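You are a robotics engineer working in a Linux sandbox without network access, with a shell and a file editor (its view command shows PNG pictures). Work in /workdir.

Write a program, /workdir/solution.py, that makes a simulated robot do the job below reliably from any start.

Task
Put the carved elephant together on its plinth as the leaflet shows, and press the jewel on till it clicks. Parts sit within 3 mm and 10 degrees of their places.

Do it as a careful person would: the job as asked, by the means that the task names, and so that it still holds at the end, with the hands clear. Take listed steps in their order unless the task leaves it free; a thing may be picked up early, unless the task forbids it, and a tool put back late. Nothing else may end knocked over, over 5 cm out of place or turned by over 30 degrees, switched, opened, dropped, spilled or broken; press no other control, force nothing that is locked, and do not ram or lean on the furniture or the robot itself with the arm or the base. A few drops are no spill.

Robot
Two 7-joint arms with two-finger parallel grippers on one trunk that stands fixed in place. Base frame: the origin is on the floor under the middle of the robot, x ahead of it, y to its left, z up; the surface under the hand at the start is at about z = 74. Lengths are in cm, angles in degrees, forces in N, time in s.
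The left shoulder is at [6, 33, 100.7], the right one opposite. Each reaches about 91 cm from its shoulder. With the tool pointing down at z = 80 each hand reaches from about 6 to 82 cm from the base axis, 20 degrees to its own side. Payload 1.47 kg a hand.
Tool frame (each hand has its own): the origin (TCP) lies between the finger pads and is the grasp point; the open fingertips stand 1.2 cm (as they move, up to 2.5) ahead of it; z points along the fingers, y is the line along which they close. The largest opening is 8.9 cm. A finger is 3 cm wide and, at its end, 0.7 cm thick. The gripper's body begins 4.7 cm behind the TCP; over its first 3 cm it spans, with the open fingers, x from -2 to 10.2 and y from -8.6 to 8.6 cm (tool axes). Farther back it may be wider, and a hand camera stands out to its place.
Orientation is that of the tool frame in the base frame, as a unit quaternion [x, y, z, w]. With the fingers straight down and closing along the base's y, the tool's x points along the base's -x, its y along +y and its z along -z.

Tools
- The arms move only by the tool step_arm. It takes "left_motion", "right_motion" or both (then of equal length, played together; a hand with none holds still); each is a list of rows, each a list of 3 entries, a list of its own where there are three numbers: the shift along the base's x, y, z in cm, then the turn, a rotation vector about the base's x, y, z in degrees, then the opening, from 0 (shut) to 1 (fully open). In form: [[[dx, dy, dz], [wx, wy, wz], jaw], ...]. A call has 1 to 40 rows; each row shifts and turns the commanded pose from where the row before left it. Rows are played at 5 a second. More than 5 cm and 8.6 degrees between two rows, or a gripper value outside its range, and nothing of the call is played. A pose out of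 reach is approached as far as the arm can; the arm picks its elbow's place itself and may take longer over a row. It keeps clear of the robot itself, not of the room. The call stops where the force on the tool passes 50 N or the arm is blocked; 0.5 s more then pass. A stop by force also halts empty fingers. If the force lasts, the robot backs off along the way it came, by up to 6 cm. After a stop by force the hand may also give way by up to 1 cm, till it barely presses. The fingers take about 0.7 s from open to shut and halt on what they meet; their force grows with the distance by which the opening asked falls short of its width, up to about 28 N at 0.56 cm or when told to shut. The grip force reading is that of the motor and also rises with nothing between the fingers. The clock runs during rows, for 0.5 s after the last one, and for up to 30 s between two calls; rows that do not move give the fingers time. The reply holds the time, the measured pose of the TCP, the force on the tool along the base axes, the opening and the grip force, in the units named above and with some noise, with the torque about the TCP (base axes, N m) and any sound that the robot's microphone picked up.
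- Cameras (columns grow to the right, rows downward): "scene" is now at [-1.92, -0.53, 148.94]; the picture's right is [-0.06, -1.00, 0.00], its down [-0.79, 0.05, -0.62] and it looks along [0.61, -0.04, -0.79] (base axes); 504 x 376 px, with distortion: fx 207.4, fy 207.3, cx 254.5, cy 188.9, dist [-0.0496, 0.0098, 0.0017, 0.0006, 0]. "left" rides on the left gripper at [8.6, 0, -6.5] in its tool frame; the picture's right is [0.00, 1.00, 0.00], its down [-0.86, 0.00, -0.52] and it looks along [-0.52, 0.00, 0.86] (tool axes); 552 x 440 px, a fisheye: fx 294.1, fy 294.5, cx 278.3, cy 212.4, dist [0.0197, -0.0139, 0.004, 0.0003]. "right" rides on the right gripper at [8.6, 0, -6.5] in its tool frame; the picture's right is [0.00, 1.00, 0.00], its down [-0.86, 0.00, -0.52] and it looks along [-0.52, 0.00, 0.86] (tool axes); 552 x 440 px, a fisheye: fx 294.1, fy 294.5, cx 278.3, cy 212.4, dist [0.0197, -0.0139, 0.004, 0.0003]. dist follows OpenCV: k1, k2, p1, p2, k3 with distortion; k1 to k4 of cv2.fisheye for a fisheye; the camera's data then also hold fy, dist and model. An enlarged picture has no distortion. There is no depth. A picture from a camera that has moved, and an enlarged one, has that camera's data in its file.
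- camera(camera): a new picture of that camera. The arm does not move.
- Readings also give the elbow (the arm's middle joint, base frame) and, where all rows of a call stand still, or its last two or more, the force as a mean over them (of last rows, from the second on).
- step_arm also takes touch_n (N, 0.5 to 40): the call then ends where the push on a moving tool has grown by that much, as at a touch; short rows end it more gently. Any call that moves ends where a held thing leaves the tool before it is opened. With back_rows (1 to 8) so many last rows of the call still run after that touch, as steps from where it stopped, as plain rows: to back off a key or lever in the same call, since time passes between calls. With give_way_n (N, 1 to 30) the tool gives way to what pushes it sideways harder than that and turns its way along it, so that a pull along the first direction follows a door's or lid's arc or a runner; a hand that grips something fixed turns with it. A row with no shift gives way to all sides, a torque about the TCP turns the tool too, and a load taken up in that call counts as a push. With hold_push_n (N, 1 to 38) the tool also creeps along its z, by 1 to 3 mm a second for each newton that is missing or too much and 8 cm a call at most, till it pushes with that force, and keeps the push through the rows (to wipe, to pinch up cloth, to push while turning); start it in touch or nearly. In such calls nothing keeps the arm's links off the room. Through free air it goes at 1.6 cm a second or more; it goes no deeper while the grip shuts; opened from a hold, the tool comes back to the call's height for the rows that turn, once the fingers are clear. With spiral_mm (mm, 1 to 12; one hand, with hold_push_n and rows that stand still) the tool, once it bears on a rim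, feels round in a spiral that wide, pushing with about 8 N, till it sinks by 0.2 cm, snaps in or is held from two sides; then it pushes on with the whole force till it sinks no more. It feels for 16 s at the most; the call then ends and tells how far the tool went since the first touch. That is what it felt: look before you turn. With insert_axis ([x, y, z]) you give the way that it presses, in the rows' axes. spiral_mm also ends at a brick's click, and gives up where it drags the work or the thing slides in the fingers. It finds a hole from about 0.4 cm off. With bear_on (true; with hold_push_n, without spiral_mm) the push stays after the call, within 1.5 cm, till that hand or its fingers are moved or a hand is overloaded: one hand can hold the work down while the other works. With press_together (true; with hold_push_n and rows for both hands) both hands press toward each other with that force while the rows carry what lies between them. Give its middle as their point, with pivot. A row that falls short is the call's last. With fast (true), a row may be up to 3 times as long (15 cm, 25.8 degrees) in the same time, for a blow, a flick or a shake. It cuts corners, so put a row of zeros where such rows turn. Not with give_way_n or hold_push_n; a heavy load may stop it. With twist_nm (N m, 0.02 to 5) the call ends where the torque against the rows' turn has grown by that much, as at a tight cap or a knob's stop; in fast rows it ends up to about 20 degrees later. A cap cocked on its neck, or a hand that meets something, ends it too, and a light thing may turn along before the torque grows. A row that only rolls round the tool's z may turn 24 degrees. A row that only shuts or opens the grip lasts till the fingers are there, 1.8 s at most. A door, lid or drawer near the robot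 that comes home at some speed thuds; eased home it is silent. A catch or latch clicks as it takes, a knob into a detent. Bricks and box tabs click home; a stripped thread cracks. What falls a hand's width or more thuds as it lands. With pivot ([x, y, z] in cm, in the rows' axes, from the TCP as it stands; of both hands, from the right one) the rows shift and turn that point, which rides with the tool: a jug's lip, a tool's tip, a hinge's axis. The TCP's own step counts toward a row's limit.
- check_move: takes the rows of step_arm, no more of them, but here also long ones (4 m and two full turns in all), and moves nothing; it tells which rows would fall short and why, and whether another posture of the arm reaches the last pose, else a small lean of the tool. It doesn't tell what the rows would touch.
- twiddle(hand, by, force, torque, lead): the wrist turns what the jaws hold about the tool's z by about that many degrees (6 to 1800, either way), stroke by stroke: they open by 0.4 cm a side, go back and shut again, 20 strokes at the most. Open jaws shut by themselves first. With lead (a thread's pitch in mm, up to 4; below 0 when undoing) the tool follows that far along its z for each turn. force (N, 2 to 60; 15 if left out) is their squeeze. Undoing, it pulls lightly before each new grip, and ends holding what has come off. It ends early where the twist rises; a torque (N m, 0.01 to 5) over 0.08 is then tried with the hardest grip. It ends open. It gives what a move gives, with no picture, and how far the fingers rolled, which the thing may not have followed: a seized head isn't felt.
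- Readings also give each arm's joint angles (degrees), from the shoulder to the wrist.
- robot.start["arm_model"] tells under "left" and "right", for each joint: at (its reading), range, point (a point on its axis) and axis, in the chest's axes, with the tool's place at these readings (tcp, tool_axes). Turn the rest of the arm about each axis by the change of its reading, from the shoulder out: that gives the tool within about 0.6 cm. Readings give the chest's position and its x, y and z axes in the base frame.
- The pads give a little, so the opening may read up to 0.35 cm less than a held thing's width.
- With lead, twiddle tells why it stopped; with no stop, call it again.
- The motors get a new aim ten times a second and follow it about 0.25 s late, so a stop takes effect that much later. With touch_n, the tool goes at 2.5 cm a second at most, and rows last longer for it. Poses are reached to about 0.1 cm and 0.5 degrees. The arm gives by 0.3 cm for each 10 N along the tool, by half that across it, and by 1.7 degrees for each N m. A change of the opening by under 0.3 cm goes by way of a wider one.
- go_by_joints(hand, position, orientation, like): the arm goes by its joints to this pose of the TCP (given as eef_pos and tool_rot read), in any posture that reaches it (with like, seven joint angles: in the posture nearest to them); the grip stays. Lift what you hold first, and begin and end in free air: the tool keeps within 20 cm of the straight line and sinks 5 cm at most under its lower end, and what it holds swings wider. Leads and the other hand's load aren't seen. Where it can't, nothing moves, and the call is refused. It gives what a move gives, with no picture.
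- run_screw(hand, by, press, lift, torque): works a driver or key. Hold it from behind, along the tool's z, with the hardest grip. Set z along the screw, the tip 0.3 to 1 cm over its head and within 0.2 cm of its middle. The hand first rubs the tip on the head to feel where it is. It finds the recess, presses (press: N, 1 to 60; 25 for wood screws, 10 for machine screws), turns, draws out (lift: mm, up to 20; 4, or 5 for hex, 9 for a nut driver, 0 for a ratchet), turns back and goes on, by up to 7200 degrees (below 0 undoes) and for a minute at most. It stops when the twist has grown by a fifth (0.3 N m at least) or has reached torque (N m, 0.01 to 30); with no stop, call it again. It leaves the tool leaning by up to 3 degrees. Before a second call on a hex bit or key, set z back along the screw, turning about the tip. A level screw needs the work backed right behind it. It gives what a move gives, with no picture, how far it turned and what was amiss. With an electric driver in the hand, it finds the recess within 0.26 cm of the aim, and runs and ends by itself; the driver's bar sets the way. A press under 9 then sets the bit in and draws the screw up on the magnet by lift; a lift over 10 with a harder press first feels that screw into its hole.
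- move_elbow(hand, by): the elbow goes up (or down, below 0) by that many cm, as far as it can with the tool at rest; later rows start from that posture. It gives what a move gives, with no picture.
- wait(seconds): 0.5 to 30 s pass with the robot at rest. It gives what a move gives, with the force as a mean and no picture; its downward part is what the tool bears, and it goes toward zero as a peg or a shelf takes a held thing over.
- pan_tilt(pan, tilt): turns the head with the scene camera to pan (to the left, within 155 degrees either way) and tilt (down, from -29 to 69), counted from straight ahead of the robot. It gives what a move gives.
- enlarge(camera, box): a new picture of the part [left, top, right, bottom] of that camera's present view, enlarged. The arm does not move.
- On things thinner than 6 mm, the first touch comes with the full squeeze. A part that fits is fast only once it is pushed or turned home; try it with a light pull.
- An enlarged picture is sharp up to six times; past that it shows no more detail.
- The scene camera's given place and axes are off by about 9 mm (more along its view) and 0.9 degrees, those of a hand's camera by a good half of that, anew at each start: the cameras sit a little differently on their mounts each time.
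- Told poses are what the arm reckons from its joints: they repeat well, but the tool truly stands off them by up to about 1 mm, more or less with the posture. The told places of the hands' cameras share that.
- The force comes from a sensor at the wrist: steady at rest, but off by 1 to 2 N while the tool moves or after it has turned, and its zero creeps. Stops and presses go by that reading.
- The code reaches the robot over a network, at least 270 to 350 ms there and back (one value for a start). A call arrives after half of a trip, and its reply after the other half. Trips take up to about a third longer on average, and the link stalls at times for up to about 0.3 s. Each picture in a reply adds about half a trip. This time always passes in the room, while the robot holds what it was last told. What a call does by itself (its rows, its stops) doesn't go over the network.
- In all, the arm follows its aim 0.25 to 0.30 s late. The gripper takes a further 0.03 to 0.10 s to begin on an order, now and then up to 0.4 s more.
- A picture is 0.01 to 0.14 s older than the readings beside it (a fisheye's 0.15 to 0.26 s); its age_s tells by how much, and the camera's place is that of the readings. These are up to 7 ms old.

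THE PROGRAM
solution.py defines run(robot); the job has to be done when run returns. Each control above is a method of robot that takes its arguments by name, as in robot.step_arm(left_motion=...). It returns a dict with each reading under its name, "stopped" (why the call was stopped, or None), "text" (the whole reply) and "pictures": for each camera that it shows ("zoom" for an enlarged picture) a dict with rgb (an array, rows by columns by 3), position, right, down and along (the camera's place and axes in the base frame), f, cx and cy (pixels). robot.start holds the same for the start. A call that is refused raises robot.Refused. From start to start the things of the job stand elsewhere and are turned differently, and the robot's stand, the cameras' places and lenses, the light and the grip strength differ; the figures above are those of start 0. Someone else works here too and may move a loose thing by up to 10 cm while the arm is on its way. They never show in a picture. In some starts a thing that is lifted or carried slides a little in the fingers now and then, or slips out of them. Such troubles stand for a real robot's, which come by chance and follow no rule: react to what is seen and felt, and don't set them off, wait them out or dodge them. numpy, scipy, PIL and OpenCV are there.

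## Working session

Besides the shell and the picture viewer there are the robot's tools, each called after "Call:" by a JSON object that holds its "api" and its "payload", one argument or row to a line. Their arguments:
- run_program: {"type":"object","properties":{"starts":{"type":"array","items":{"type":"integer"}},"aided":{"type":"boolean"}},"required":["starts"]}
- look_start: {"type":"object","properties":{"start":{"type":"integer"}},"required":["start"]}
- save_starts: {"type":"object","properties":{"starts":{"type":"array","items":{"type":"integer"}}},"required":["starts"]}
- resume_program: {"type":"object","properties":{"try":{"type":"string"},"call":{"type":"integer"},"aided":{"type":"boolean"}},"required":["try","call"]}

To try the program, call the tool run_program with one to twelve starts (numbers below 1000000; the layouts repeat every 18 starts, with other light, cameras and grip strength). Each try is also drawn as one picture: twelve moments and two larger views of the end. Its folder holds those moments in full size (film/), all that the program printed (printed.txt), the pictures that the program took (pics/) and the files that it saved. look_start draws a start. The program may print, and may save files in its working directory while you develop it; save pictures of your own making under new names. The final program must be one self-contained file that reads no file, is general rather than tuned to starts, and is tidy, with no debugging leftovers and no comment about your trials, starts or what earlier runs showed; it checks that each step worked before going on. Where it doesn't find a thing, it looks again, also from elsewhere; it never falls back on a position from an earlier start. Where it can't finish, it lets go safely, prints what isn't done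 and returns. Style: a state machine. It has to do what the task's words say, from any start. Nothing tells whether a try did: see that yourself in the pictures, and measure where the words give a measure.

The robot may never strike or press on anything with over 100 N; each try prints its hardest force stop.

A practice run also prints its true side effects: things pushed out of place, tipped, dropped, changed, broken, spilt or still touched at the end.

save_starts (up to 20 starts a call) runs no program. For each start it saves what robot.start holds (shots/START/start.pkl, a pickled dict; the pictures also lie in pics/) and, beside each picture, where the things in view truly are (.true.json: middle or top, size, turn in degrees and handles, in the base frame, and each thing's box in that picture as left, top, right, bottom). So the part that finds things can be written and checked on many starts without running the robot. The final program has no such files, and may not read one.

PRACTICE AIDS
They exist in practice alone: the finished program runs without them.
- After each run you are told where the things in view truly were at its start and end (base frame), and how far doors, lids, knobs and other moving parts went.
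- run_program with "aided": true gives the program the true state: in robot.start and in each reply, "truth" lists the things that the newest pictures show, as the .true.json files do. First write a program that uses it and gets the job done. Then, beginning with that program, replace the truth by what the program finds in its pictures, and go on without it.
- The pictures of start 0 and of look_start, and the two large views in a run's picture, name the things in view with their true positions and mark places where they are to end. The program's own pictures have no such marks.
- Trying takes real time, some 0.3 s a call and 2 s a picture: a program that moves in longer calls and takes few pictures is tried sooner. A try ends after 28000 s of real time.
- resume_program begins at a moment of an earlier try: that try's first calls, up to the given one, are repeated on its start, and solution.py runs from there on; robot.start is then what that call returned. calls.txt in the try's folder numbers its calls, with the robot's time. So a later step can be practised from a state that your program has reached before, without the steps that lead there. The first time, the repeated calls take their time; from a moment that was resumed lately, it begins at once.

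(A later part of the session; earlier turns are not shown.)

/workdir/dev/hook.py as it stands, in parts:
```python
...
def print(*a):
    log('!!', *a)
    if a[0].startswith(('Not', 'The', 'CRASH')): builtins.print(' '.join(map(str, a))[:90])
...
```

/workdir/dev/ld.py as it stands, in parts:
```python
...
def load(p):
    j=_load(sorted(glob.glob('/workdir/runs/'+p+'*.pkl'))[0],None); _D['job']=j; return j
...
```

```bash
cd /workdir; cat src/40_arm.py src/60_rig.py
```

```text
# ------------------------------------------------------------ robot models
# A ball is (x, y, z, radius).  A posture is seven joint angles.

FULL_OPENING = 8.89
REST_POSTURE = np.array([-38, -26, 36, 104, 15, 98, 0], float)


def fingertip(width):
    """How far the fingertips stand ahead of the TCP at an opening."""
    return np.sqrt(5.5 ** 2 - (width / 2 - 0.9) ** 2) - 2.93


def balls(radius, xs, ys, zs):
    return grid(xs, ys, zs, [radius])


FINGER_BALLS = np.vstack([
    balls(0.12, (-0.85, -0.3, 0.3, 0.85), (0.12, 0.5), [-0.12]),
    balls(0.04, (-1.47, 1.47), (0.04, 0.52), [-0.04]),
    balls(0.36, (-1.2, 1.2), [0.36], (-0.75, -1.4, -2.1, -2.9, -3.7)),
    balls(0.36, (-0.42, 0.42), [0.36], [-0.6]),
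    balls(0.69, (-0.3, 0.3), [0.69], (-1.45, -2.3, -3.3)),
    balls(1.0, (-0.5, 0.5), [1.1], [-4.7])])
PALM_BALLS = np.vstack([
    balls(2.0, (-1.2, 1.2), (-3.7, -1.25, 1.25, 3.7), [-6.2]),
    balls(3.9, [0], (-1.9, 1.9), [-9.8]),
    balls(4.7, [0], [0], (-13.5, -17.0)),
    balls(1.6, [0], (-4.6, 4.6), [-16.5]),
    [(9.4, 0, -7.7, 2.8), (5.5, 0, -10.6, 1.8), (-3.3, 0, -9.8, 3.0)]])


def gripper_balls(widths):
    """The gripper at each of the openings, in its tool frame."""
    w = np.asarray(widths, float)[:, None]
    finger = FINGER_BALLS + np.stack([0 * w, w / 2, fingertip(w), 0 * w], -1)
    knee = np.stack([0 * w, 4.6 + 0.37 * w, -3.9 - 0.12 * w - 0.02 * w ** 2, 1.2 + 0 * w], -1)
    links = [knee + share * (finger[:, -1:] * (0, 1, 1, 1) - knee) for share in (0, 0.35, 0.7)]
    side = np.concatenate([finger, *links], 1)
    return np.concatenate([side, side * (1, -1, 1, 1), np.tile(PALM_BALLS, (len(w), 1, 1))], 1)


def carried(poses, local_balls):
    """Balls moved by each of the poses."""
    centres = apply(poses, local_balls[..., :3])
    return np.concatenate([centres, np.broadcast_to(local_balls[..., 3:], centres.shape[:-1] + (1,))], -1)


def lowest(moving):
    return (moving[..., 2] - moving[..., 3]).min(-1)


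def ball_gaps(moving, fixed):
    """The least gap between each set of moving balls and the fixed ones."""
    a, b = np.float32(moving), np.float32(fixed)
    squares = ((length(a[..., :3]) ** 2)[..., None] + (length(b[..., :3]) ** 2)[..., None, :]
               - 2 * a[..., :3] @ np.swapaxes(b[..., :3], -1, -2))
    return (np.sqrt(np.abs(squares)) - a[..., 3:] - b[..., None, :, 3]).min((-1, -2), initial=np.inf)


def angle_about(axis, u, v):
    """The turn about the axis that takes u toward v."""
    return np.degrees(np.arctan2(np.cross(u, v) @ axis, (u * v).sum(-1) - (u @ axis) * (v @ axis)))


def angles_for(axis, u, v, product):
    """The two turns of u about the axis that give it this dot product with v; NaN if there is none."""
    cosine = (product - (u @ axis) * (v @ axis)) / (length(np.cross(axis, u)) * length(np.cross(axis, v)) + 1e-9)
    spread = np.where(np.abs(cosine) < 1.0001, np.degrees(np.arccos(np.clip(cosine, -1, 1))), np.nan)
    return angle_about(axis, u, v)[..., None] + spread[:, None] * SIDES


class Arm:
    """The kinematics of one arm, from the robot's own account of its joints."""
    ROLLS = np.arange(-168, 169, 6)
    LONGEST, LEAST_BEND, MOST_NOD = 64.3, 36, 130
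    LEVERS = np.radians([60, 60, 45, 50, 22, 26, 10])

    def __init__(self, start, name):
        model, chest = start["arm_model"][name], pose_from(start["chest position"], start["chest axes"])
        self.at, self.limits = np.array(model["at"]), np.transpose(model["range"])
        self.limits[1, 5] = self.MOST_NOD
        self.points, self.axes = apply(chest, model["point"]), unit(model["axis"] @ chest[:3, :3].T)
        self.tool = chest @ pose_from(model["tcp"], model["tool_axes"])
        self.shoulder = self.points[0]
        self.links, self.link_balls = self.clothe()
        self.refused = []

    def clothe(self):
        """Balls round the links, and for each the number of joints that move it."""
        shoulder, _, top, elbow, wrist, _, flange = self.points
        hinge, bend, nod = self.axes[1::2] * np.sign(self.axes[0] @ Z)
        forearm = self.axes[4] * np.sign(self.axes[4] @ (wrist - elbow))
        parts = [(0, shoulder - d * Z, 6) for d in (8, 15, 22)]
        parts += [(2, shoulder + s * (top - shoulder) + d * hinge, 6) for s in (0, 0.45) for d in (0, 7)]
        parts += [(3, shoulder + 0.75 * (top - shoulder), 5.5), (3, elbow, 5.5), (4, elbow - 7.0 * bend, 7.0)]
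        parts += [(4, wrist - 27 * forearm - 6.0 * bend, 6.0)]
        parts += [(4, wrist - d * forearm, 5) for d in (25, 19)]
        parts += [(5, wrist - d * forearm - e * nod, 4.6) for d, e in ((13, 1), (7, 3.6), (0, 4.7))]
        parts += [(6, wrist + nod, 4.8)] + [(6, flange - d * self.tool[:3, 2], 4.9) for d in (6, 9, 11.5)]
        return np.array([link for link, _, _ in parts]), np.array([(*at, radius) for _, at, radius in parts])

    def joint(self, number, angles):
        return turns(self.axes[number], angles, self.points[number])

    def forward(self, postures):
        """The tool's pose and the links' balls in each posture."""
        moved, centres = np.eye(4), np.tile(self.link_balls, (len(postures), 1, 1))
        for number, angles in enumerate(np.transpose(postures - self.at)):
            moved = moved @ self.joint(number, angles)
            rows = self.links == number + 1
            centres[:, rows] = carried(moved, self.link_balls[rows])
        return moved @ self.tool, centres

    def stretch(self, tools):
        """The least distance from shoulder to wrist with the tool in each pose."""
        wrist = apply(inverse(self.tool), self.points[5])
        shoulder = np.einsum("...ji,...j", tools[..., :3, :3], self.shoulder - tools[..., :3, 3])
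        return np.hypot(length(shoulder[..., :2]) - length(wrist[:2]), shoulder[..., 2] - wrist[2])

    def solve(self, tools):
        """For each tool pose, a row of postures that reach it and how awkward each is (infinite if none)."""
        shoulder, elbow, wrist, axes = self.shoulder, self.points[3], self.points[5], self.axes
        hands = ((tools @ inverse(self.tool))[:, None] @ self.joint(6, self.at[6] - self.ROLLS)).reshape(-1, 4, 4)
        back = np.einsum("nji,nj->ni", hands[:, :3, :3], shoulder - hands[:, :3, 3]) - wrist
        upper, lower = shoulder - elbow, wrist - elbow
        bends = angles_for(axes[3], lower, upper, (upper @ upper + lower @ lower - length(back) ** 2) / 2)[:, 1]
        toward = apply(self.joint(3, -bends), shoulder) - wrist
        nods = angles_for(axes[5], back, axes[4], toward @ axes[4])
        rows, branches = np.nonzero(np.isfinite(nods) & (length(back) < self.LONGEST)[:, None])
        bends, nods = bends[rows], nods[rows, branches]
        twists = angle_about(axes[4], apply(turns(axes[5], nods), back[rows, None])[:, 0], toward[rows])
        rest = hands[rows] @ self.joint(5, -nods) @ self.joint(4, -twists) @ self.joint(3, -bends)
        pointing = rest[:, :3, :3] @ axes[2]
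        rolls = self.ROLLS[rows % len(self.ROLLS)] - self.at[6]
        postures, costs = np.zeros((len(hands), 2, 2, 7)), np.full((len(hands), 2, 2), np.inf)
        for branch, lifts in enumerate(angles_for(axes[1], axes[2], axes[0], pointing @ axes[0]).T):
            pans = angle_about(axes[0], apply(turns(axes[1], lifts), axes[2]), pointing)
            left = turns(axes[1], -lifts) @ turns(axes[0], -pans) @ rest
            swivels = angle_about(axes[2], axes[3], left[:, :3, :3] @ axes[3])
            found = (np.stack([pans, lifts, swivels, bends, twists, nods, rolls], 1) + self.at + 180) % 360 - 180
            room = np.minimum(found - self.limits[0], self.limits[1] - found).min(1)
            cost = (length(found / (120, 200, 70, np.inf, 130, np.inf, 300)) ** 2 + np.maximum(0, 1 - room / 20)
                    + np.maximum(0, length(back[rows]) - self.LONGEST + 3) / 3 + np.clip(2 - found[:, 5] / 10, 0, 1.5))
            for _, goal in self.refused:
                cost += np.maximum(0, 5 - length(found - goal) / 10)
            postures[rows, branches, branch] = found
            costs[rows, branches, branch] = np.where((room > 6) & (cost < 4), cost, np.inf)
        return postures.reshape(len(tools), 4 * len(self.ROLLS), 7), costs.reshape(len(tools), 4 * len(self.ROLLS))

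    def follow(self, tools, postures):
        """For each tool pose the posture that the arm comes to from a given one, and by how much the joints turn."""
        found = np.broadcast_to(postures, (len(tools), 7))
        for _ in range(9):
            frames = [self.joint(number, angles) for number, angles in enumerate(np.transpose(found - self.at))]
            frames = np.stack(list(itertools.accumulate(frames, np.matmul)), 1)
            reached = frames[:, -1] @ self.tool
            axes = np.einsum("nkij,kj->nki", frames[..., :3, :3], self.axes)
            points = np.einsum("nkij,kj->nki", frames[..., :3, :3], self.points) + frames[..., :3, 3]
            rates = np.concatenate([np.radians(np.cross(axes, reached[:, None, :3, 3] - points)), 0.3 * axes], -1)
            errors = np.hstack([(tools - reached)[:, :3, 3], 0.3 * rotation_vector(tools @ inverse(reached))])
            damped = np.swapaxes(rates, 1, 2) @ rates + 1e-3 * np.eye(6)
            steps = (rates @ np.linalg.solve(damped, errors[..., None]))[..., 0]
            found = np.clip(found + steps / np.maximum(1, length(steps) / 25)[:, None], *(self.limits + [[6], [-6]]))
        arrived = (length(errors) < 0.05) & (found[:, 3] > self.LEAST_BEND)
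        return found, np.where(arrived, length(found - postures), np.inf)


def told_pose(picture):
    return pose_from(picture["position"], [picture[axis] for axis in ("right", "down", "along")])


class Camera:
    """A camera whose lens rides on a carrier; the robot tells where it believes the lens to be."""

    def __init__(self, name, picture, carrier, wobble):
        self.name, self.carrier, self.wobble = name, carrier, wobble
        self.mount = inverse(carrier.pose) @ told_pose(picture)
        self.lens = Thing(local=self.mount, parent=carrier)
        self.size = np.array(picture["rgb"].shape[1::-1])
        self.focal, self.centre = picture["f"], np.array([picture["cx"], picture["cy"]])

    def window(self, point, radius):
        """The part of the picture that shows a ball, or None if its middle is out of view."""
        seen = apply(inverse(self.lens.pose), point)
        angle, spread = np.radians(angle_between(seen, Z)), np.arctan2(radius, length(seen))
        if self.name == "scene":
            slope = np.tan(min(angle, 1.1))
            angle, spread = slope * (1 - 0.04 * slope ** 2), spread * (1 + 0.6 * slope ** 2)
        middle = self.centre + self.focal * angle * unit(seen[:2])
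        if np.minimum(middle, self.size - middle).min() < 20:
            return None
        half = np.clip(self.focal * spread / self.size[1], 1 / 12, 1 / 2) * self.size
        middle = np.clip(middle, half, self.size - half)
        return [int(v) for v in (*(middle - half), *(middle + half))]


class Hand:
    """An arm with its gripper and camera, as last read."""

    def __init__(self, start, name):
        self.name, self.arm, self.tool = name, Arm(start, name), Thing()
        self.bulk = len(PALM_BALLS) + len(self.arm.links)
        self.fingers = [Thing(FINGER, parent=self.tool) for _ in SIDES]
        self.posture = self.width = self.force = self.load = self.load_width = self.other = None
        self.read(start)
        self.opening, self.trail, self.mishaps, self.tries = self.width, [], [], 0
        self.camera = Camera(name, start["pictures"][name], self.tool, wobble=(0.06, 0.08))

    def read(self, reply):
        spin = Rotation.from_quat(reply[f"{self.name}_tool_rot"]).as_rotvec(degrees=True)
        self.tool.local = shift(*reply[f"{self.name}_eef_pos"]) @ turn(spin)
        self.posture = np.array(reply[f"{self.name}_joint angles"], float)
        self.force = np.array(reply[f"{self.name}_contact_force"], float)
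        self.width = reply[f"{self.name}_width"]
        for finger, yaw in zip(self.fingers, (0, 180)):
            finger.local = turn(Z, yaw) @ shift(0, self.width / 2, fingertip(self.width) - 0.07)

    def unload(self, carrier=None):
        part, self.load = self.load, None
        part.put(part.pose, carrier)
        return part

    def tool_balls(self):
        """The gripper and its load, in the tool frame."""
        local = gripper_balls([self.width])[0]
        if self.load is None:
            return local
        return np.vstack([np.insert(apply(self.load.local, self.load.shape.skin), 3, 0.1, axis=1), local])

    def balls(self, postures=None):
        """Load, gripper and arm in each posture, or as they stand."""
        if postures is None:
            return np.vstack([carried(self.tool.pose, self.tool_balls()), self.arm.forward(self.posture[None])[1][0]])
        tools, links = self.arm.forward(postures)
        return np.concatenate([carried(tools, self.tool_balls()), links], 1)


# ------------------------------------------------------------------ moving

class Refusal(Setback):
    """The robot would not do what it was asked."""


def least_width(width):
    """Fingers that close farther than this do not hold a part where it is so wide."""
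    return max(0.25, 0.85 * width - 0.45)


class Rig:
    """The robot's controls, guarded by what is known of the room."""
    SQUEEZE = 0.47

    def __init__(self, robot):
        self.robot, self.steady, self.clicked = robot, True, False
        self.hands = left, right = [Hand(robot.start, name) for name in ("left", "right")]
        left.other, right.other = right, left
        self.world = World(self.hands, None, [])

    def ask(self, control, **arguments):
        try:
            reply = getattr(self.robot, control)(**arguments)
        except self.robot.Refused as refusal:
            raise Refusal(f"the robot refused: {refusal}") from None
        self.clicked |= bool(re.search("heard.*(snap|click)", reply["text"]))
        return reply

    def act(self, control, **arguments):
        reply = self.ask(control, **arguments)
        self.steady = control != "go_by_joints"
        for hand in self.hands:
            hand.read(reply)
        for hand in self.hands:
            if hand.load and hand.width < hand.load_width - 0.25:
                if self.squeeze(hand, hand.width, least_width(hand.load_width)):
                    raise Setback("the part has shifted in the fingers")
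                raise Setback(f"the {hand.unload().kind.name} slipped out of the fingers")
        return reply

    def settle(self):
        if not self.steady:
            self.act("wait", seconds=0.5)

    def play(self, hand, rows, **options):
        rows = [[list(map(float, six[:3])), list(map(float, six[3:])), float(opening / FULL_OPENING)]
                for six, opening in rows]
        return self.act("step_arm", **{f"{hand.name}_motion": rows}, **options)

    def set_fingers(self, hand, *openings):
        if openings != (hand.opening,):
            hand.opening = openings[-1]
            self.play(hand, [(np.zeros(6), opening) for opening in openings])

    def glide(self, hand, goal, first=2.0, last=2.0, **options):
        """Moves the tool straight to a pose; the first and the last rows are so long at most."""
        self.settle()
        start = hand.tool.pose
        six = np.concatenate([goal[:3, 3] - start[:3, 3], rotation_vector(goal @ inverse(start))])
        size, marks = max(length(six[:3]), length(six[3:]) / 4, 0.01), [0]
        fastest = 0.5 if options else 2.0
        while marks[-1] < size:
            row = first if first == last else min(first + 0.3 * marks[-1], last + 0.15 * (size - marks[-1]))
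            marks.append(min(size, marks[-1] + max(min(row, fastest), size / 39)))
        return self.play(hand, [(six * row / size, hand.opening) for row in np.diff(marks)], **options)

    def sweep(self, hand, goal, **options):
        """Glides through what should be free air."""
        stopped = self.glide(hand, goal, **options)["stopped"]
        if stopped or length(hand.tool.pose[:3, 3] - goal[:3, 3]) > 0.6:
            raise Setback(stopped or "the arm fell short")

    def travel(self, hand, posture):
        """Takes an arm to a posture round all obstacles."""
        if np.abs(posture - hand.posture).max() > 4:
            self.follow(hand, self.find_way(hand, posture))

    def find_way(self, hand, posture):
        """A roomy way, or else a narrow one.  The other arm, if empty, gives way if it has to."""
        way = self.world.way(hand, posture) or self.world.way(hand, posture, NARROW)
        if way is None and not hand.other.load:
            self.follow(hand.other, self.world.way(hand.other, REST_POSTURE, NARROW) or [])
            way = self.world.way(hand, posture, NARROW)
        if way is None:
            hand.arm.refused.append(np.array([hand.posture, posture]))
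            raise Setback(f"the {hand.name} arm has no free way")
        return way

    def follow(self, hand, way):
        """Takes an arm through some postures.  A stretch that the robot refuses is cut into shorter ones."""
        for posture in way:
            start, pose = hand.posture, hand.arm.forward(posture[None])[0][0]
            hand.trail.append(start)
            try:
                reply = self.act("go_by_joints", hand=hand.name, position=pose[:3, 3].tolist(), like=posture.tolist(),
                                 orientation=Rotation.from_matrix(pose[:3, :3]).as_quat().tolist())
            except Refusal:
                if length((posture - start) * hand.arm.LEVERS) > 10:
                    self.follow(hand, [(start + posture) / 2, posture])
                    continue
                reply = self.glide(hand, pose, touch_n=6)
            if reply["stopped"] or np.abs(hand.posture - posture).max() > 25:
                hand.arm.refused.append(np.array([start, way[-1]]))
                raise Setback(reply["stopped"] or f"the {hand.name} arm strayed from its way")

    def park(self, *hands):
        for hand in hands:
            self.travel(hand, REST_POSTURE)

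    def squeeze(self, hand, width, least):
        """Closes the fingers bit by bit till they bear on something, and tells whether it is wide enough.

        They press no harder than needed, so that a part that slips is not shot away.
        """
        hand.load_width = 0
        for _ in range(6):
            hand.opening = width - self.SQUEEZE if width > 0.65 else 0
            stopped = self.play(hand, [(np.zeros(6), hand.opening)])["stopped"]
            if hand.width < least or not stopped and (hand.opening == 0 or hand.width > width - 0.06):
                break
            width = hand.width
        hand.load_width = hand.width
        return hand.width >= least

    def seize(self, hand, part, width):
        """Closes the fingers on a part; if it is not between them, they open again."""
        opening = hand.opening
        if not self.squeeze(hand, width, least_width(width)) or hand.width > width + 0.22:
            self.set_fingers(hand, opening)
            raise Setback(f"the fingers did not get hold of the {part.kind.name}")
        part.put(part.pose, hand.tool)
        hand.load, hand.tries = part, 0

    def let_go(self, hand):
        self.set_fingers(hand, hand.width + 0.1, hand.width + 0.45, opening_for(hand.width))
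```

```bash
cd /workdir; cat src/80_job.py
```

```text
# ----------------------------------------------------------- state machine

class State(Enum):
    SURVEY = auto()       # find the table and what is on it
    CALIBRATE = auto()    # find how the cameras sit
    CHOOSE = auto()       # take up the leaflet's next step, or first clear away a part that it would hem in
    LOCATE = auto()       # look closely at the part
    PLAN = auto()         # choose hand and grasp
    APPROACH = auto()     # hover over the part and see that it is still there
    DRAG = auto()         # slide a part that is hard to get at to open table
    PICK = auto()
    ROUTE = auto()        # see how the part is held and whether that will do for its seat
    HAND_OVER = auto()
    SET_DOWN = auto()     # lay the part where it can be gripped better
    CARRY = auto()
    ALIGN = auto()
    INSERT = auto()
    PRESS = auto()        # the jewel, till it clicks
    VERIFY = auto()       # see that the part is home before letting go
    RELEASE = auto()
    INSPECT = auto()      # see that parts have stayed in their seats
    MEND = auto()         # take hold again of a part that has not
    SEEK = auto()         # look over the table for whatever has moved or is missing
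    RECOVER = auto()
    GIVE_UP = auto()
    DONE = auto()


@dataclass(eq=False)
class Step:
    """One seat on the elephant, and the part that is in it."""
    name: str
    kind: Kind
    carrier: "Step"
    local: np.ndarray
    part: Thing = None
    stance: Stance = None
    checked: bool = True
    setbacks: int = 0
    passes: int = 0

    @property
    def seat(self):
        return (self.carrier.part.pose if self.carrier.part else self.carrier.seat) @ self.local

    @property
    def outlet(self):
        return self.seat[:3, 2] * (self.kind.depth + 0.9)

    def nearest_seat(self, part):
        """The seat, turned as the part's symmetry allows to be most like the part's pose."""
        local, period = inverse(self.seat) @ part.pose, self.kind.period
        yaw = heading(swing(local[:3, 2], Z) @ local)
        return self.seat @ turn(Z, yaw if period == ROUND else period * round(yaw / period))

    def slack(self, looseness):
        play = looseness * np.array([0.03, 0.03, 0.03, 0.7, 0.7, 0.01 if self.kind.period == ROUND else 1.2])
        return Slack(self.part, play, inverse(self.carrier.part.pose) @ self.nearest_seat(self.part))

    def error(self, part):
        """How far a part is beside its seat, above it, and turned from it."""
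        six = twist(inverse(self.nearest_seat(part)) @ part.pose)
        return length(six[:2]), six[2], length(six[3:])


def leaflet_steps(plinth, shoulder):
    """The steps in the leaflet's order; the legs farthest from a shoulder go in first."""
    mirror = np.diag([1, -1, 1, 1])
    base = Step("plinth", PLINTH, None, np.eye(4), plinth)
    holes = sorted(LEG_HOLES, key=lambda hole: -length(apply(plinth.pose, hole) - shoulder))
    legs = [Step(f"leg {k + 1}", LEG, base, shift(*hole + PLINTH_TOP * Z)) for k, hole in enumerate(holes)]
    body = Step("body", BODY, base, shift(0, 0, PLINTH_TOP + LEG_TOP))
    saddle = Step("saddle", SADDLE, body, shift(0, 0, BACK_TOP))
    head = Step("head", HEAD, body, shift(*NECK))
    cup = Step("cup", CUP, body, shift(0, 0, BACK_TOP + SADDLE_TOP))
    return [base, *legs, body, saddle, head,
            Step("left tusk", TUSK, head, TUSK_SOCKET),
            Step("right tusk", TUSK, head, mirror @ TUSK_SOCKET @ mirror),
            Step("left ear", EAR, head, shift(*EAR_SLOT)),
            Step("right ear", EAR, head, mirror @ shift(*EAR_SLOT) @ mirror @ turn(Z, 180)),
            Step("tail", TAIL, body, shift(*RUMP)),
            cup, Step("jewel", JEWEL, cup, shift(0, 0, CUP_TOP))]


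# How a part may have shifted between the pads, and in its seat.
SLIDES = sorted(grid((0, -1, 1), [0], (0, 1, -1), [0], range(-60, 61, 20), [0]),
                key=lambda six: length(six / (1, 1, 1, 1, 20, 1)))
DROOPS = grid([0], [0], [0], (0, 5, -5), (0, 5, -5), [0])


def held_slack(part, looseness):
    """A held part can slide and swivel between the pads."""
    deviations = looseness * np.array([0.3, 0.1, 0.3, 2.5, 6, 2.5])
    return Slack(part, deviations, frame=inverse(part.local) @ shift(0, 0, 1.5))


def has_slid(part, grasp):
    """Whether a part is held otherwise than was planned."""
    slide = twist(part.local @ grasp)
    return length(slide[:3]) > 0.5 or length(slide[3:]) > 8


class Job:
    PATIENCE = 16

    def __init__(self, robot):
        self.rig = Rig(robot)
        self.world, self.eyes = self.rig.world, Eyes(self.rig)
        self.steps, self.step = [], Step("survey", TABLE, None, np.eye(4))
        self.part = self.hand = self.study = self.stance = self.grasp = self.meeting = self.pull = None
        self.exits, self.stances, self.troubles, self.accessible = [], {}, Counter(), set()
        self.state = State.SURVEY

    def run(self):
        while self.state is not State.DONE:
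            try:
                self.state = getattr(self, self.state.name.lower())()
            except Setback as setback:
                print(f"{self.step.name}: {setback}")
                self.step.setbacks += 1
                self.troubles[self.part] += 1
                self.state = State.RECOVER if self.step.setbacks < self.PATIENCE else State.GIVE_UP

    # What the states share.

    def built(self):
        return [step.part for step in self.steps if step.part]

    def waiting(self):
        return [step for step in self.steps if not step.part]

    def loose(self, kind):
        """The parts of a kind that lie about, in the order in which they are tried."""
        return sorted((thing for thing in self.world.of(kind) if thing not in self.built()),
                      key=lambda thing: (self.troubles[thing], thing is not self.part, thing.centre[0]))

    def wanted(self):
        """The kind of part that is needed next, if none is at hand."""
        return next((step.kind for step in self.waiting()[:1] if not self.loose(step.kind)), None)

    def is_due(self):
        return self.step is self.waiting()[0]

    def world_at(self, step):
        """The world with the elephant built up to a step."""
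        earlier = itertools.takewhile(lambda other: other is not step, self.steps)
        coming = [Thing(other.kind, other.seat) for other in earlier if not other.part]
        return replace(self.world, things=self.world.things + coming)

    def effort(self, world, part, pose):
        """The cost of the easiest way to pick a part up."""
        return min(least_cost(taking_stances(world, hand, part, pose)) for hand in self.rig.hands)

    def hemmed_in(self):
        """The steps and their parts that will be hard to get at once the legs are in, or when they are due."""
        later, used = [step for step in self.waiting() if step.kind is not LEG], self.loose(LEG)
        for step in later:
            stage = later[0] if self.step.kind is LEG else step
            for part in self.loose(step.kind):
                if (part, stage) not in self.accessible and self.troubles[part] < 3 and stage is not self.step:
                    world = self.world_at(stage)
                    world.things = world.known(*used)[1:]
                    near = length(part.centre - self.steps[0].part.centre) < 24
                    effort = self.effort(world, part, part.pose) if near else 0
                    if effort < 5:
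                        self.accessible.add((part, stage))
                    elif effort > min(self.effort(self.world, part, part.pose) + 2, 9):
                        yield step, part
            used += self.loose(step.kind)

    def free_hands(self):
        return [hand for hand in self.rig.hands if not hand.load]

    def doubt_the_work(self):
        for step in self.steps[1:]:
            step.checked = not step.part

    def built_slacks(self):
        """The plinth may have been nudged, and every joint has a little play."""
        return [resting_slack(self.steps[0].part, 0.4, 3)] + [step.slack(1) for step in self.steps[1:] if step.part]

    def study_load(self, looseness):
        part = self.part
        return Study(self.eyes, part, [held_slack(part, looseness)], part.centre, part.shape.radius + 2)

    def study_seat(self, radius, helper=None):
        """Sees how the part in the fingers stands to its seat.  It takes a helper's view to tell a slide."""
        part, carrier = self.part, self.step.carrier.part
        point = (self.step.seat[:3, 3] + part.centre) / 2
        study = Study(self.eyes, part, [held_slack(part, 1 if helper else 0.15)] + self.built_slacks(), point,
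                      radius + 0.5 * part.shape.radius, carrier)
        study.pursue(self.cameras(), helper, 0.05, 0.1 * radius + 0.2)
        if helper:
            study.cast_about(SLIDES)
        if study.refutes(carrier):
            self.doubt_the_work()
            raise Setback(f"the {carrier.kind.name} is not where it was")
        if study.refutes(part) and (helper or study.support(part)[0] < 0.3):
            raise Setback("the part is not clearly seen in the fingers")

    def withdraw(self):
        while self.exits:
            hand, pose = self.exits[-1]
            if not hand.other.load:
                self.rig.park(hand.other)
            self.exits.pop()
            self.rig.glide(hand, pose, first=0.2)

    def cameras(self):
        return [self.eyes.head] + [hand.camera for hand in self.rig.hands]

    def seat_stances(self, hand, grasps):
        step = self.step
        return Stances(self.world_at(step), hand, self.part, grasps, step.seat @ step.kind.spins, step.outlet)

    def leaves(self, hand):
        if hand not in self.stances:
            self.stances[hand] = self.seat_stances(hand, grasps_of(self.part.kind))
        return self.stances[hand]

    def may_have_toppled(self):
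        """The tusks and the tail lie flat anyway, and are often moved about before they are fitted."""
        return self.step.setbacks > (4 if self.part.kind in (TUSK, TAIL) else 0)

    def best_handover(self, giver, givings):
        """The best way to pass the part on to its seat, or None.  To be turned over, it may go there and back."""
        if not givings or not self.part.kind.passable:
            return None
        takings = assortment(self.leaves(giver.other), 30, self.may_have_toppled())
        if self.may_have_toppled():
            takings += relay_stances(giver.other, self.part, assortment(self.leaves(giver), 30, varied=True))
        return handover_pair(self.part.kind, givings, takings)

    def detour(self):
        """What it costs to set the part down and take it anew; this grows with each setback."""
        return 5.5 + 2 * self.step.setbacks + min(12, *(least_cost(self.leaves(hand)) for hand in self.rig.hands))

    def best_take(self, takes):
        """The stance that begins the best way to the seat: straight, by the other hand or by way of the table."""
        plans = []
        for hand in takes:
            if self.is_due() and all(cost > 4.5 for cost, _ in plans):
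                plans += direct_plans(takes[hand], self.leaves(hand))
        if all(cost > 7 for cost, _ in plans):
            detour = self.detour() + 1.5
            for hand in takes:
                givings = assortment(takes[hand], 12, self.may_have_toppled())
                plans += [(take.cost + detour, take) for take in givings]
                pair = self.is_due() and self.best_handover(hand, givings)
                plans += [(pair[0] + 1, pair[1])] if pair else []
        if not plans:
            raise Setback("neither hand can get at the part")
        return min(plans, key=by_score)[1]

    def best_drag(self, effort):
        """A stance and a shift that make a part much easier to pick up than it is, or None."""
        part, world, options = self.part, self.world_at(self.step), []
        if effort > 5.5:
            ways = sorted(dragging_stances(self.world, part), key=lambda way: way[0].cost - 0.3 * length(way[1]))
            options = [(self.effort(world, part, shifted(part.pose, move)) + 0.4 * stance.cost, stance, move)
                       for stance, move in ways[:12]]
        return min([option for option in options if option[0] < effort - 1], key=by_score, default=())[1:]

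    def hands_by_nearness(self, point):
        return sorted(self.rig.hands, key=lambda hand: (bool(hand.load), length(hand.arm.shoulder - point)))

    def hover(self, hand, pose, posture):
        postures, change = hand.arm.follow(pose[None], posture)
        if np.isinf(change[0]):
            raise Setback("the place is out of reach")
        self.rig.park(hand.other)
        self.rig.travel(hand, postures[0])

    def reach_in(self, hand, goal, ease=0.05):
        """Takes the open fingers round the part, feeling for anything in their way and easing off from it."""
        if length(apply(inverse(goal), hand.tool.pose[:3, 3]) + Stances.BACK_OFF * Z) > 1.5:
            raise Setback("the part is not where it was")
        self.exits = [(hand, hand.tool.pose)]
        self.rig.sweep(hand, goal @ shift(0, 0, -4.5))
        if self.rig.glide(hand, goal, last=0.08, touch_n=3.5)["stopped"]:
            if length(hand.tool.pose[:3, 3] - goal[:3, 3]) > 0.4:
                raise Setback("the fingers met something on their way to the part")
            self.rig.glide(hand, hand.tool.pose @ shift(0, 0, -ease))

    def take_hold(self, hand):
        """Closes the fingers as planned.  A grip that fails is less trusted from then on."""
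        try:
            self.rig.seize(hand, self.part, self.stance.width)
        except Setback:
            grasps = grasps_of(self.part.kind)
            grasps.costs[grasps.grips == self.stance.grip] += 1.2
            raise

    def leave(self, hand):
        """Opens the fingers and draws them back."""
        away = hand.tool.pose @ shift(0, 0, -Stances.BACK_OFF)
        self.exits = [(hand, away)]
        self.rig.let_go(hand)
        self.rig.sweep(hand, away, first=0.3)
        self.exits = []

    def lay(self, stance, rest):
        """Lowers the load till it touches the table, and leaves it there."""
        hand, above = stance.hand, shifted(stance.tool, (2 + Stances.LIFT) * Z)
        self.hover(hand, above, stance.posture)
        self.exits = [(hand, above)]
        self.rig.glide(hand, shifted(stance.tool, -0.4 * Z), last=0.05, touch_n=3)
        self.rig.glide(hand, shifted(hand.tool.pose, 0.1 * Z))
        hand.unload().put(rest, self.world.table)
        self.leave(hand)

    def start_anew(self):
        self.step.setbacks += 1
        return State.CHOOSE if self.step.setbacks < self.PATIENCE else State.GIVE_UP

    def in_line(self, offset):
        """The tool's pose that holds the part in line with its seat, at an offset."""
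        return shifted(self.step.nearest_seat(self.part), offset) @ inverse(self.part.local)

    # The states.

    def survey(self):
        for hand in self.rig.hands:
            self.rig.follow(hand, [REST_POSTURE])
        views = self.eyes.find_table(pan=(-5, -12, 2)[self.step.setbacks % 3])
        self.eyes.take_stock(views, thorough=False)
        if self.eyes.missing():
            self.eyes.take_stock(views, thorough=True)
        if not self.world.of(PLINTH):
            raise Setback("the plinth is not in sight")
        return State.CALIBRATE

    def calibrate(self):
        self.eyes.calibrate()
        plinth = self.world.of(PLINTH)[0]
        if plinth.pose[:2, 0] @ plinth.centre[:2] > 0:  # facing the robot, the elephant has its tusks within reach
            plinth.local = plinth.local @ turn(Z, 180)
        self.steps = leaflet_steps(plinth, self.rig.hands[0].arm.shoulder)
        for step in self.waiting():
            self.eyes.scout(self.rig.hands, step.kind, plinth.centre)
        return State.CHOOSE

    def choose(self):
        if not self.waiting():
            print("The elephant is together and the jewel has clicked.")
            return State.DONE
        if self.hand and self.hand.load:
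            return State.ROUTE
        self.step, self.stances = self.waiting()[0], {}
        if self.wanted():
            raise Setback("the part is not in sight")
        self.part = self.loose(self.step.kind)[0]
        self.step, self.part = next(self.hemmed_in(), (self.step, self.part))
        return State.LOCATE

    def locate(self):
        part = self.part
        slacks = [resting_slack(thing) for thing in (part, part.parent) if thing is not self.world.table]
        self.study = Study(self.eyes, part, slacks, part.centre, part.shape.radius + 2)
        self.study.pursue(self.cameras(), self.hands_by_nearness(part.centre)[0], 0.16, 0.8)
        self.eyes.reconsider(self.study)
        if self.study.support(part)[0] < 0.5:
            part.put(part.pose)
            raise Setback("the part is not where it was")
        self.eyes.ground(self.study)
        return State.PLAN

    def plan(self):
        hands = self.hands_by_nearness(self.part.centre)
        takes = {hand: taking_stances(self.world, hand, self.part, self.part.pose) for hand in hands}
        self.stance, self.pull = self.best_drag(min(map(least_cost, takes.values()))) or (self.best_take(takes), None)
        self.hand, self.grasp = self.stance.hand, inverse(self.part.pose) @ self.stance.tool
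        return State.APPROACH

    def approach(self):
        hand, part, study = self.hand, self.part, self.study
        self.rig.set_fingers(hand, self.stance.opening if self.pull is None else 0)
        self.hover(hand, self.stance.tool @ shift(0, 0, -Stances.BACK_OFF), self.stance.posture)
        earlier = len(study.views)
        for camera in (hand.camera, self.eyes.head):
            if len(study.views) == earlier:
                study.look(camera)
        study.fit(0.5)
        score, share = support(study.views[earlier:], part, self.world.scene())
        if share > 0 and score < 0.45:
            part.put(part.pose)
            raise Setback("the part is not where it was")
        return State.PICK if self.pull is None else State.DRAG

    def drag(self):
        hand, part, goal = self.hand, self.part, self.part.pose @ self.grasp
        hand.mishaps.append(goal)
        self.reach_in(hand, shifted(goal, 0.4 * Z))
        self.rig.glide(hand, shifted(goal, -0.2 * Z), 0.05, 0.05, touch_n=2)
        start = hand.tool.pose
        self.rig.glide(hand, shifted(start, self.pull), 0.25, 0.25, hold_push_n=4, insert_axis=[0, 0, -1])
        moved, self.exits = (hand.tool.pose - start)[:3, 3], []
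        self.rig.sweep(hand, shifted(hand.tool.pose, Stances.LIFT * Z), first=0.2)
        if moved[2] < -0.4:
            part.put(part.pose)
            raise Setback("the fingers slid off the part")
        part.put(shifted(part.pose, moved * (1, 1, 0)), self.world.table)
        return self.start_anew()

    def pick(self):
        hand, part, goal = self.hand, self.part, self.part.pose @ self.grasp
        ease = 0.05 + max(0, fingertip(self.stance.width) - fingertip(hand.opening))
        if part.centre[2] < self.world.table.pose[2, 3] + THIN:  # round a thin part the fingers go down till they touch
            sinkings = np.arange(0, 0.61, 0.03)
            grippers = carried(np.array([shifted(goal, -d * Z) for d in sinkings]), gripper_balls([hand.opening])[0])
            possible = self.world.clearance(grippers, [part], feeling=True) > -0.15
            goal = shifted(goal, -sinkings[possible].max(initial=0) * Z)
        hand.mishaps.append(goal)
        self.reach_in(hand, goal, ease)
        hand.mishaps.pop()
        self.take_hold(hand)
        above = shifted(hand.tool.pose, (2 + Stances.LIFT) * Z)
        self.exits = [(hand, above)]
        self.rig.sweep(hand, above, first=0.2)
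        self.exits = []
        return State.ROUTE

    def route(self):
        hand, part = self.hand, self.part
        glance = self.study_load(0.15).pursue([hand.camera, self.eyes.head], None, 0, 0.3)
        if glance.support(part)[0] < 0.65 or self.step.setbacks > 1:
            self.study_load(1).pursue(self.cameras(), hand.other, 0.09, 0.7).cast_about(SLIDES)
        if not self.is_due():
            return State.SET_DOWN
        table = self.seat_stances(hand, present_grasp(hand))
        hand.tries += 1
        if len(cheapest([table])) and table.stance(0).cost < 19 - 3 * hand.tries:
            self.stance = table.stance(0)
            return State.CARRY
        if self.step.setbacks > 1:
            hand.mishaps += list(table.poses @ inverse(part.local))
        held = Stance(hand, part.pose, inverse(part.local), hand.width, hand.posture)
        pair = self.best_handover(hand, [held])
        if not pair or pair[0] > self.detour() or hand.tries > 3 or self.step.passes > 2 + 2 * self.step.setbacks:
            return State.SET_DOWN
        self.grasp, self.stance = pair[2:]
        self.meeting = meeting(self.world, hand, self.grasp)
        return State.HAND_OVER if self.meeting else State.SET_DOWN

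    def hand_over(self):
        giver, taker, part = self.hand, self.hand.other, self.part
        self.rig.park(taker)
        self.rig.set_fingers(taker, self.stance.opening)
        for hand, posture in zip((giver, taker), self.meeting):
            self.rig.travel(hand, posture)
        planned = part.local
        study = self.study_load(1).pursue(self.cameras(), None, 0, 0.6)
        if study.refutes(part) or has_slid(part, inverse(planned)):
            raise Setback("the part has shifted in the fingers")
        self.reach_in(taker, part.pose @ self.grasp)
        self.take_hold(taker)
        self.hand, giver.load = taker, None
        self.step.passes += 1
        self.leave(giver)
        return State.ROUTE

    def set_down(self):
        options, world = [], self.world_at(self.step)
        fitter = min(self.hands_by_nearness(self.part.centre), key=lambda hand: least_cost(self.leaves(hand)))
        side = 0.15 * self.hand.arm.shoulder[1] + 0.25 * fitter.arm.shoulder[1]
        for stance, rest in itertools.islice(resting_stances(world, self.hand, side), 24):
            costs = [30]
            for hand in self.rig.hands:
                takes = taking_stances(world, hand, self.part, rest)
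                costs += [cost for cost, _ in direct_plans(takes, self.leaves(hand))]
                if self.part.kind.passable:
                    costs.append(least_cost(takes) + least_cost(self.leaves(hand.other)) + 3.5)
            options.append((stance.cost + min(costs), stance, rest))
            if min(options, key=by_score)[0] < 7 + 0.5 * len(options):
                break
        choice = min(options, key=by_score)[1:] if options else next(leaning_stances(world, self.hand, side), None)
        if not choice:
            raise Setback("there is no place to set the part down")
        self.lay(*choice)
        return self.start_anew()

    def carry(self):
        hand, step = self.hand, self.step
        self.hover(hand, shifted(self.stance.tool, step.outlet + Stances.LIFT * Z), self.stance.posture)
        self.study_seat(6)
        if has_slid(self.part, self.stance.grasp):
            raise Setback("the part has shifted in the fingers")
        self.exits = [(hand, hand.tool.pose)]
        goal = self.in_line(step.outlet)
        self.rig.sweep(hand, goal, last=0.3, touch_n=4)
        self.exits.append((hand, goal))
        return State.ALIGN

    def align(self):
        hand, step = self.hand, self.step
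        for _ in range(4):
            self.study_seat(3, hand.other)
            if has_slid(self.part, self.stance.grasp):
                raise Setback("the part has shifted in the fingers")
            aside, _, turned = step.error(self.part)
            if aside < 0.2 and turned < 2.5:
                return State.INSERT
            self.rig.sweep(hand, self.in_line(step.outlet), last=0.3)
        raise Setback("the part does not come into line with its seat")

    def insert(self):
        hand, step = self.hand, self.step
        axis = step.seat[:3, 2]
        self.rig.clicked = False
        self.rig.glide(hand, self.in_line((step.kind.depth + 0.25) * axis), 0.2, 0.2)
        self.rig.glide(hand, self.in_line(-0.08 * axis), 0.08, 0.08, touch_n=7 if step.kind is CUP else 4)
        proud = step.error(self.part)[1]
        if step.kind is JEWEL and proud < 0.6:
            return State.PRESS
        if proud < 0.25:
            return State.VERIFY
        if step.kind is CUP:
            self.part.local = self.part.local @ turn(Z, PETAL)
            raise Setback("its square hole is not in line with the peg; turning it on by a petal")
        raise Setback(f"the part stopped {proud:.1f} cm short of its seat")

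    def press(self):
        self.rig.set_fingers(self.hand, 0)
        for force in (8, 15, 22, 30):
            if not self.rig.clicked:
                self.rig.glide(self.hand, shifted(self.hand.tool.pose, -0.04 * force * Z), 0.04, 0.04, touch_n=force)
                self.rig.glide(self.hand, self.in_line(0.03 * Z), 0.1, 0.1)
        if not self.rig.clicked:
            raise Setback("the jewel did not click")
        return State.RELEASE

    def verify(self):
        self.study_seat(3)
        aside, proud, turned = self.step.error(self.part)
        if aside > 0.25 or proud > 0.25 or turned > 7:
            raise Setback("the part is not seen in its seat")
        return State.RELEASE

    def release(self):
        hand, step = self.hand, self.step
        self.rig.park(hand.other)
        step.stance = replace(self.stance, grasp=inverse(self.part.local))
        step.part, step.checked = hand.unload(step.carrier.part), False
        self.leave(hand)
        if not self.waiting():
            self.doubt_the_work()
        return State.INSPECT

    def inspect(self):
        step = next((step for step in reversed(self.steps) if not step.checked), None)
        if step is None:
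            return State.SEEK
        part, step.checked = step.part, True
        slacks = [step.slack(6)] + [slack for slack in self.built_slacks() if slack.thing is not part]
        study = Study(self.eyes, part, slacks, part.centre, part.shape.radius + 2.5, step.carrier.part)
        helper = self.hand.other if self.hand.load else self.hand
        for cameras, tolerance in (([helper.camera, self.eyes.head], 0.12), ([], 0)):
            part.local = slacks[0].rest
            study.pursue(cameras, helper, tolerance, 0.6).cast_about(DROOPS, 0.2)
            aside, proud, turned = step.error(part)
            if not study.refutes(part) and np.hypot(aside, proud) < 0.25 and turned < 10:
                return State.INSPECT
        print(f"{step.name}: it is not in its seat")
        step.setbacks += 1
        if study.refutes(part):
            for other in self.steps[::-1]:
                if other.part and other.part.rides_on(part):
                    other.part.put(other.part.pose)
                    other.part, other.checked = None, True
        elif not self.hand.load:
            self.step, self.part, self.stances = step, part, {}
            return State.MEND
        return State.INSPECT

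    def mend(self):
        step = self.step
        self.hand, self.stance, step.checked = step.stance.hand, step.stance, False
        tool = self.part.pose @ self.stance.grasp
        gripper = carried(tool, gripper_balls([self.stance.opening]))
        if step.setbacks >= self.PATIENCE or self.world.clearance(gripper, [self.part])[0] < 0:
            raise Setback("it cannot be set right")
        self.rig.set_fingers(self.hand, self.stance.opening)
        self.hover(self.hand, tool @ shift(0, 0, -Stances.BACK_OFF), self.stance.posture)
        self.reach_in(self.hand, tool)
        self.rig.seize(self.hand, self.part, self.stance.width)
        step.part = None
        self.exits = [(self.hand, shifted(tool, step.outlet + up * Z)) for up in (Stances.LIFT, 0)]
        self.rig.glide(self.hand, self.in_line(-0.15 * step.seat[:3, 2]), 0.08, 0.08, touch_n=6)
        return State.PRESS if step.kind is JEWEL else State.VERIFY

    def seek(self):
        self.rig.park(*self.free_hands())
        if not all(step.checked for step in self.steps):
            self.rig.park(self.hand)
        views = self.eyes.tiles(self.world.table)
        changed = self.eyes.review(views)
        if changed or self.wanted():
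            self.eyes.take_stock(views, thorough=True)
        if self.wanted():
            self.eyes.scout(self.free_hands(), self.wanted(), (self.part or self.steps[0].part).centre)
        return State.CHOOSE if all(step.checked for step in self.steps) else State.INSPECT

    def recover(self):
        self.withdraw()
        return State.SEEK if self.steps else State.SURVEY

    def give_up(self):
        with suppress(Setback):
            self.withdraw()
        with suppress(Setback, StopIteration):
            if self.hand and self.hand.load:
                ways = (stances(self.world, self.hand, 0) for stances in (resting_stances, leaning_stances))
                self.lay(*next(itertools.chain(*ways)))
        with suppress(Setback):
            if self.world.table:
                self.rig.park(*self.free_hands())
        undone = [step.name for step in self.steps if not (step.part and step.checked)]
        print("Not done:", ", ".join(undone) if self.steps else "everything")
        return State.DONE


def run(robot):
    Job(robot).run()
```

```bash
cd /workdir; ls shots | sort -n | tr '\n' ' '; cat > /tmp/q.py <<'E'
import pickle,glob,numpy as np,json
for d in sorted(glob.glob('shots/*'),key=lambda s:int(s.split('/')[1])):
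    s=pickle.load(open(d+'/start.pkl','rb'))
    print(d, np.round(s['right_eef_pos']), np.round(s['right_joint angles']).astype(int), np.round(s['right_elbow']), '|', np.round(s['left_eef_pos']),np.round(s['left_joint angles']).astype(int), np.round(s['left_elbow']))
E
python3 /tmp/q.py; head -c 1500 runs/039_start245/calls.txt
```

```text
0 1 2 3 4 5 6 7 8 9 10 11 12 13 14 15 16 17 shots/0 [ 46. -27. 102.] [  48  -17  -34  122  -10   72 -162] [  5. -38. 130.] | [ 44.  13. 100.] [  40   -9  -12  121   -2   68 -151] [  7.  34. 130.]
shots/1 [ 44. -24. 100.] [  30  -18  -15  130   -5   68 -163] [  3. -36. 130.] | [ 44.  14. 104.] [  35  -10   -8  116   -2   74 -152] [  6.  33. 131.]
shots/2 [ 49. -34. 101.] [  76  -27  -66  119  -26   74 -160] [  8. -45. 128.] | [ 39.   3. 106.] [  33   -7    9  108    1   78 -139] [  7.  31. 130.]
shots/3 [ 51. -30.  99.] [-81 -24  75 117  24  72 164] [  9. -22. 128.] | [ 45.  12. 105.] [  41   -8  -12  112   -2   76 -150] [  7.  33. 130.]
shots/4 [ 42. -18. 108.] [  44  -18  -19  116   -6   81 -153] [  4. -37. 130.] | [ 43.  16. 101.] [  64  -17  -36  124  -10   70 -147] [  7.  38. 130.]
shots/5 [ 41. -29. 104.] [  63  -37  -42  128  -24   82 -149] [  3. -48. 126.] | [ 41.  53. 106.] [-30 -15  -1 118   0  77 150] [  4.  32. 130.]
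shots/6 [ 46. -24. 101.] [  69  -22  -49  123  -17   73 -153] [  7. -42. 129.] | [ 42.  19. 107.] [  38  -19  -14  119   -5   79 -155] [  3.  37. 130.]
shots/7 [ 46. -29. 100.] [  73  -29  -57  125  -25   73 -153] [  7. -45. 128.] | [ 45.  11. 102.] [  27   -6    2  114    0   72 -150] [  8.  32. 130.]
shots/8 [ 50. -27. 101.] [  48   -9  -38  118   -6   69 -168] [  8. -35. 130.] | [ 43.  17. 103.] [  58  -17  -31  122   -9   73 -149] [  6.  38. 130.]
shots/9 [ 45. -42. 103.] [-67 -23  46 122  16  75 152] [  6. -24. 129.] | [ 51.   3. 105.] [  11   14   27   86   -6   81 -142] [ 17.  28. 128.]
shots/10 [ 42. -20. 104.] [  37  -19  -14  124   -5   75 -155] [  3. -37. 130.] | [ 47.  21. 100.] [  63  -13  -42  122  -10   68 -155] [  8.  37. 130.]
shots/11 [ 37. -27. 109.] [  58  -39  -32  124  -20   90 -148] [  0. -47. 126.] | [ 39.   4. 106.] [  33   -8    8  110    1   77 -140] [  6.  32. 130.]
shots/12 [ 39. -25. 106.] [  20  -28   -5  127   -2   81 -164] [ -2. -37. 129.] | [45. 10. 99.] [  27   -4    3  117    0   66 -150] [  9.  31. 130.]
shots/13 [ 44. -30. 105.] [-64 -36  51 120  27  85 158] [  3. -18. 126.] | [ 43.  16. 105.] [  40  -14  -14  117   -3   76 -153] [  5.  35. 130.]
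shots/14 [ 47. -33. 100.] [-57 -20  50 124  16  70 166] [  6. -25. 129.] | [ 39.  56. 107.] [-47 -16  11 116   3  79 143] [  5.  30. 130.]
shots/15 [ 48. -40. 104.] [-59 -14  44 115  10  76 162] [  7. -28. 130.] | [ 46.   8. 100.] [  28   -2    4  113    0   69 -148] [ 10.  31. 130.]
shots/16 [ 40. -24. 107.] [  20  -25   -4  123   -2   82 -163] [ -1. -36. 130.] | [ 44.  14. 103.] [  40  -11  -13  118   -2   73 -152] [  6.  34. 130.]
shots/17 [ 44. -31. 100.] [-66 -39  55 128  31  78 155] [  3. -17. 126.] | [ 38.   9. 108.] [  42  -15   -5  114   -1   82 -142] [  4.  35. 130.]
1 3.8 s go_by_joints
2 5.6 s go_by_joints
3 6.7 s go_by_joints
4 7.9 s go_by_joints
5 9.0 s go_by_joints
6 10.3 s go_by_joints
7 11.3 s go_by_joints
8 12.7 s go_by_joints
9 13.7 s go_by_joints
10 15.0 s go_by_joints
11 16.1 s go_by_joints
12 17.4 s go_by_joints
13 18.4 s go_by_joints
14 19.7 s go_by_joints
15 20.8 s go_by_joints
16 22.9 s go_by_joints
17 24.0 s go_by_joints
18 27.5 s go_by_joints
19 28.8 s pan_tilt
20 29.1 s camera
21 30.0 s enlarge
22 30.4 s enlarge
23 30.9 s enlarge
24 31.4 s enlarge
25 31.8 s enlarge
26 32.3 s enlarge
27 58.5 s enlarge
28 58.9 s enlarge
29 59.4 s enlarge
30 59.9 s enlarge
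31 60.4 s enlarge
32 60.8 s enlarge
33 63.5 s go_by_joints
34 64.8 s wait
35 65.1 s enlarge
36 67.3 s go_by_joints
37 68.6 s wait
38 69.0 s enlarge
39 74.0 s go_by_joints
40 75.3 s wait
41 75.7 s enlarge
42 81.0 s go_by_joints
43 82.3 s wait
44 82.6 s enlarge
45 91.7 s go_by_joints
46 93.0 s wait
47 93.3 s enlarge
48 102.5 s go_by_joints
49 104.9 s go_by_joints
50 106.2 s wait
51 106.6 s enlarge
52 116.1 s go_by_joints
53 117.5 s wait
54 117.8 s enlarge
55 132.6 s go_by_joints
56 133.9 s wait
57 134.3 s enlarge
58 149.3 s go_by_joints
59 150.6 s wait
60 150.9 s enlarge
61 166.0 s go_by_joints
62 167.4 s wait
63 167.7 s enlarge
64 183.2 s go_by_joints
65 207.2 s wait
66 207.5 s enlarge
67 207.9 s enlarge
68 208.4 s enlarge
69 211.1 s step_arm
70 213.5 s go_by_joints
71 214.9 s wait
72 215.2 s enlarge
73 216.8 s step_arm
74 220.7 s step_arm
75 221.9 s step_arm
76 223.5 s st
```

Call:
{"api": "save_starts", "payload": {
  "starts": [245]
}}

```text
shots/245: start.pkl, pics/000_scene.true.json, pics/000_right.true.json, pics/000_left.true.json
```

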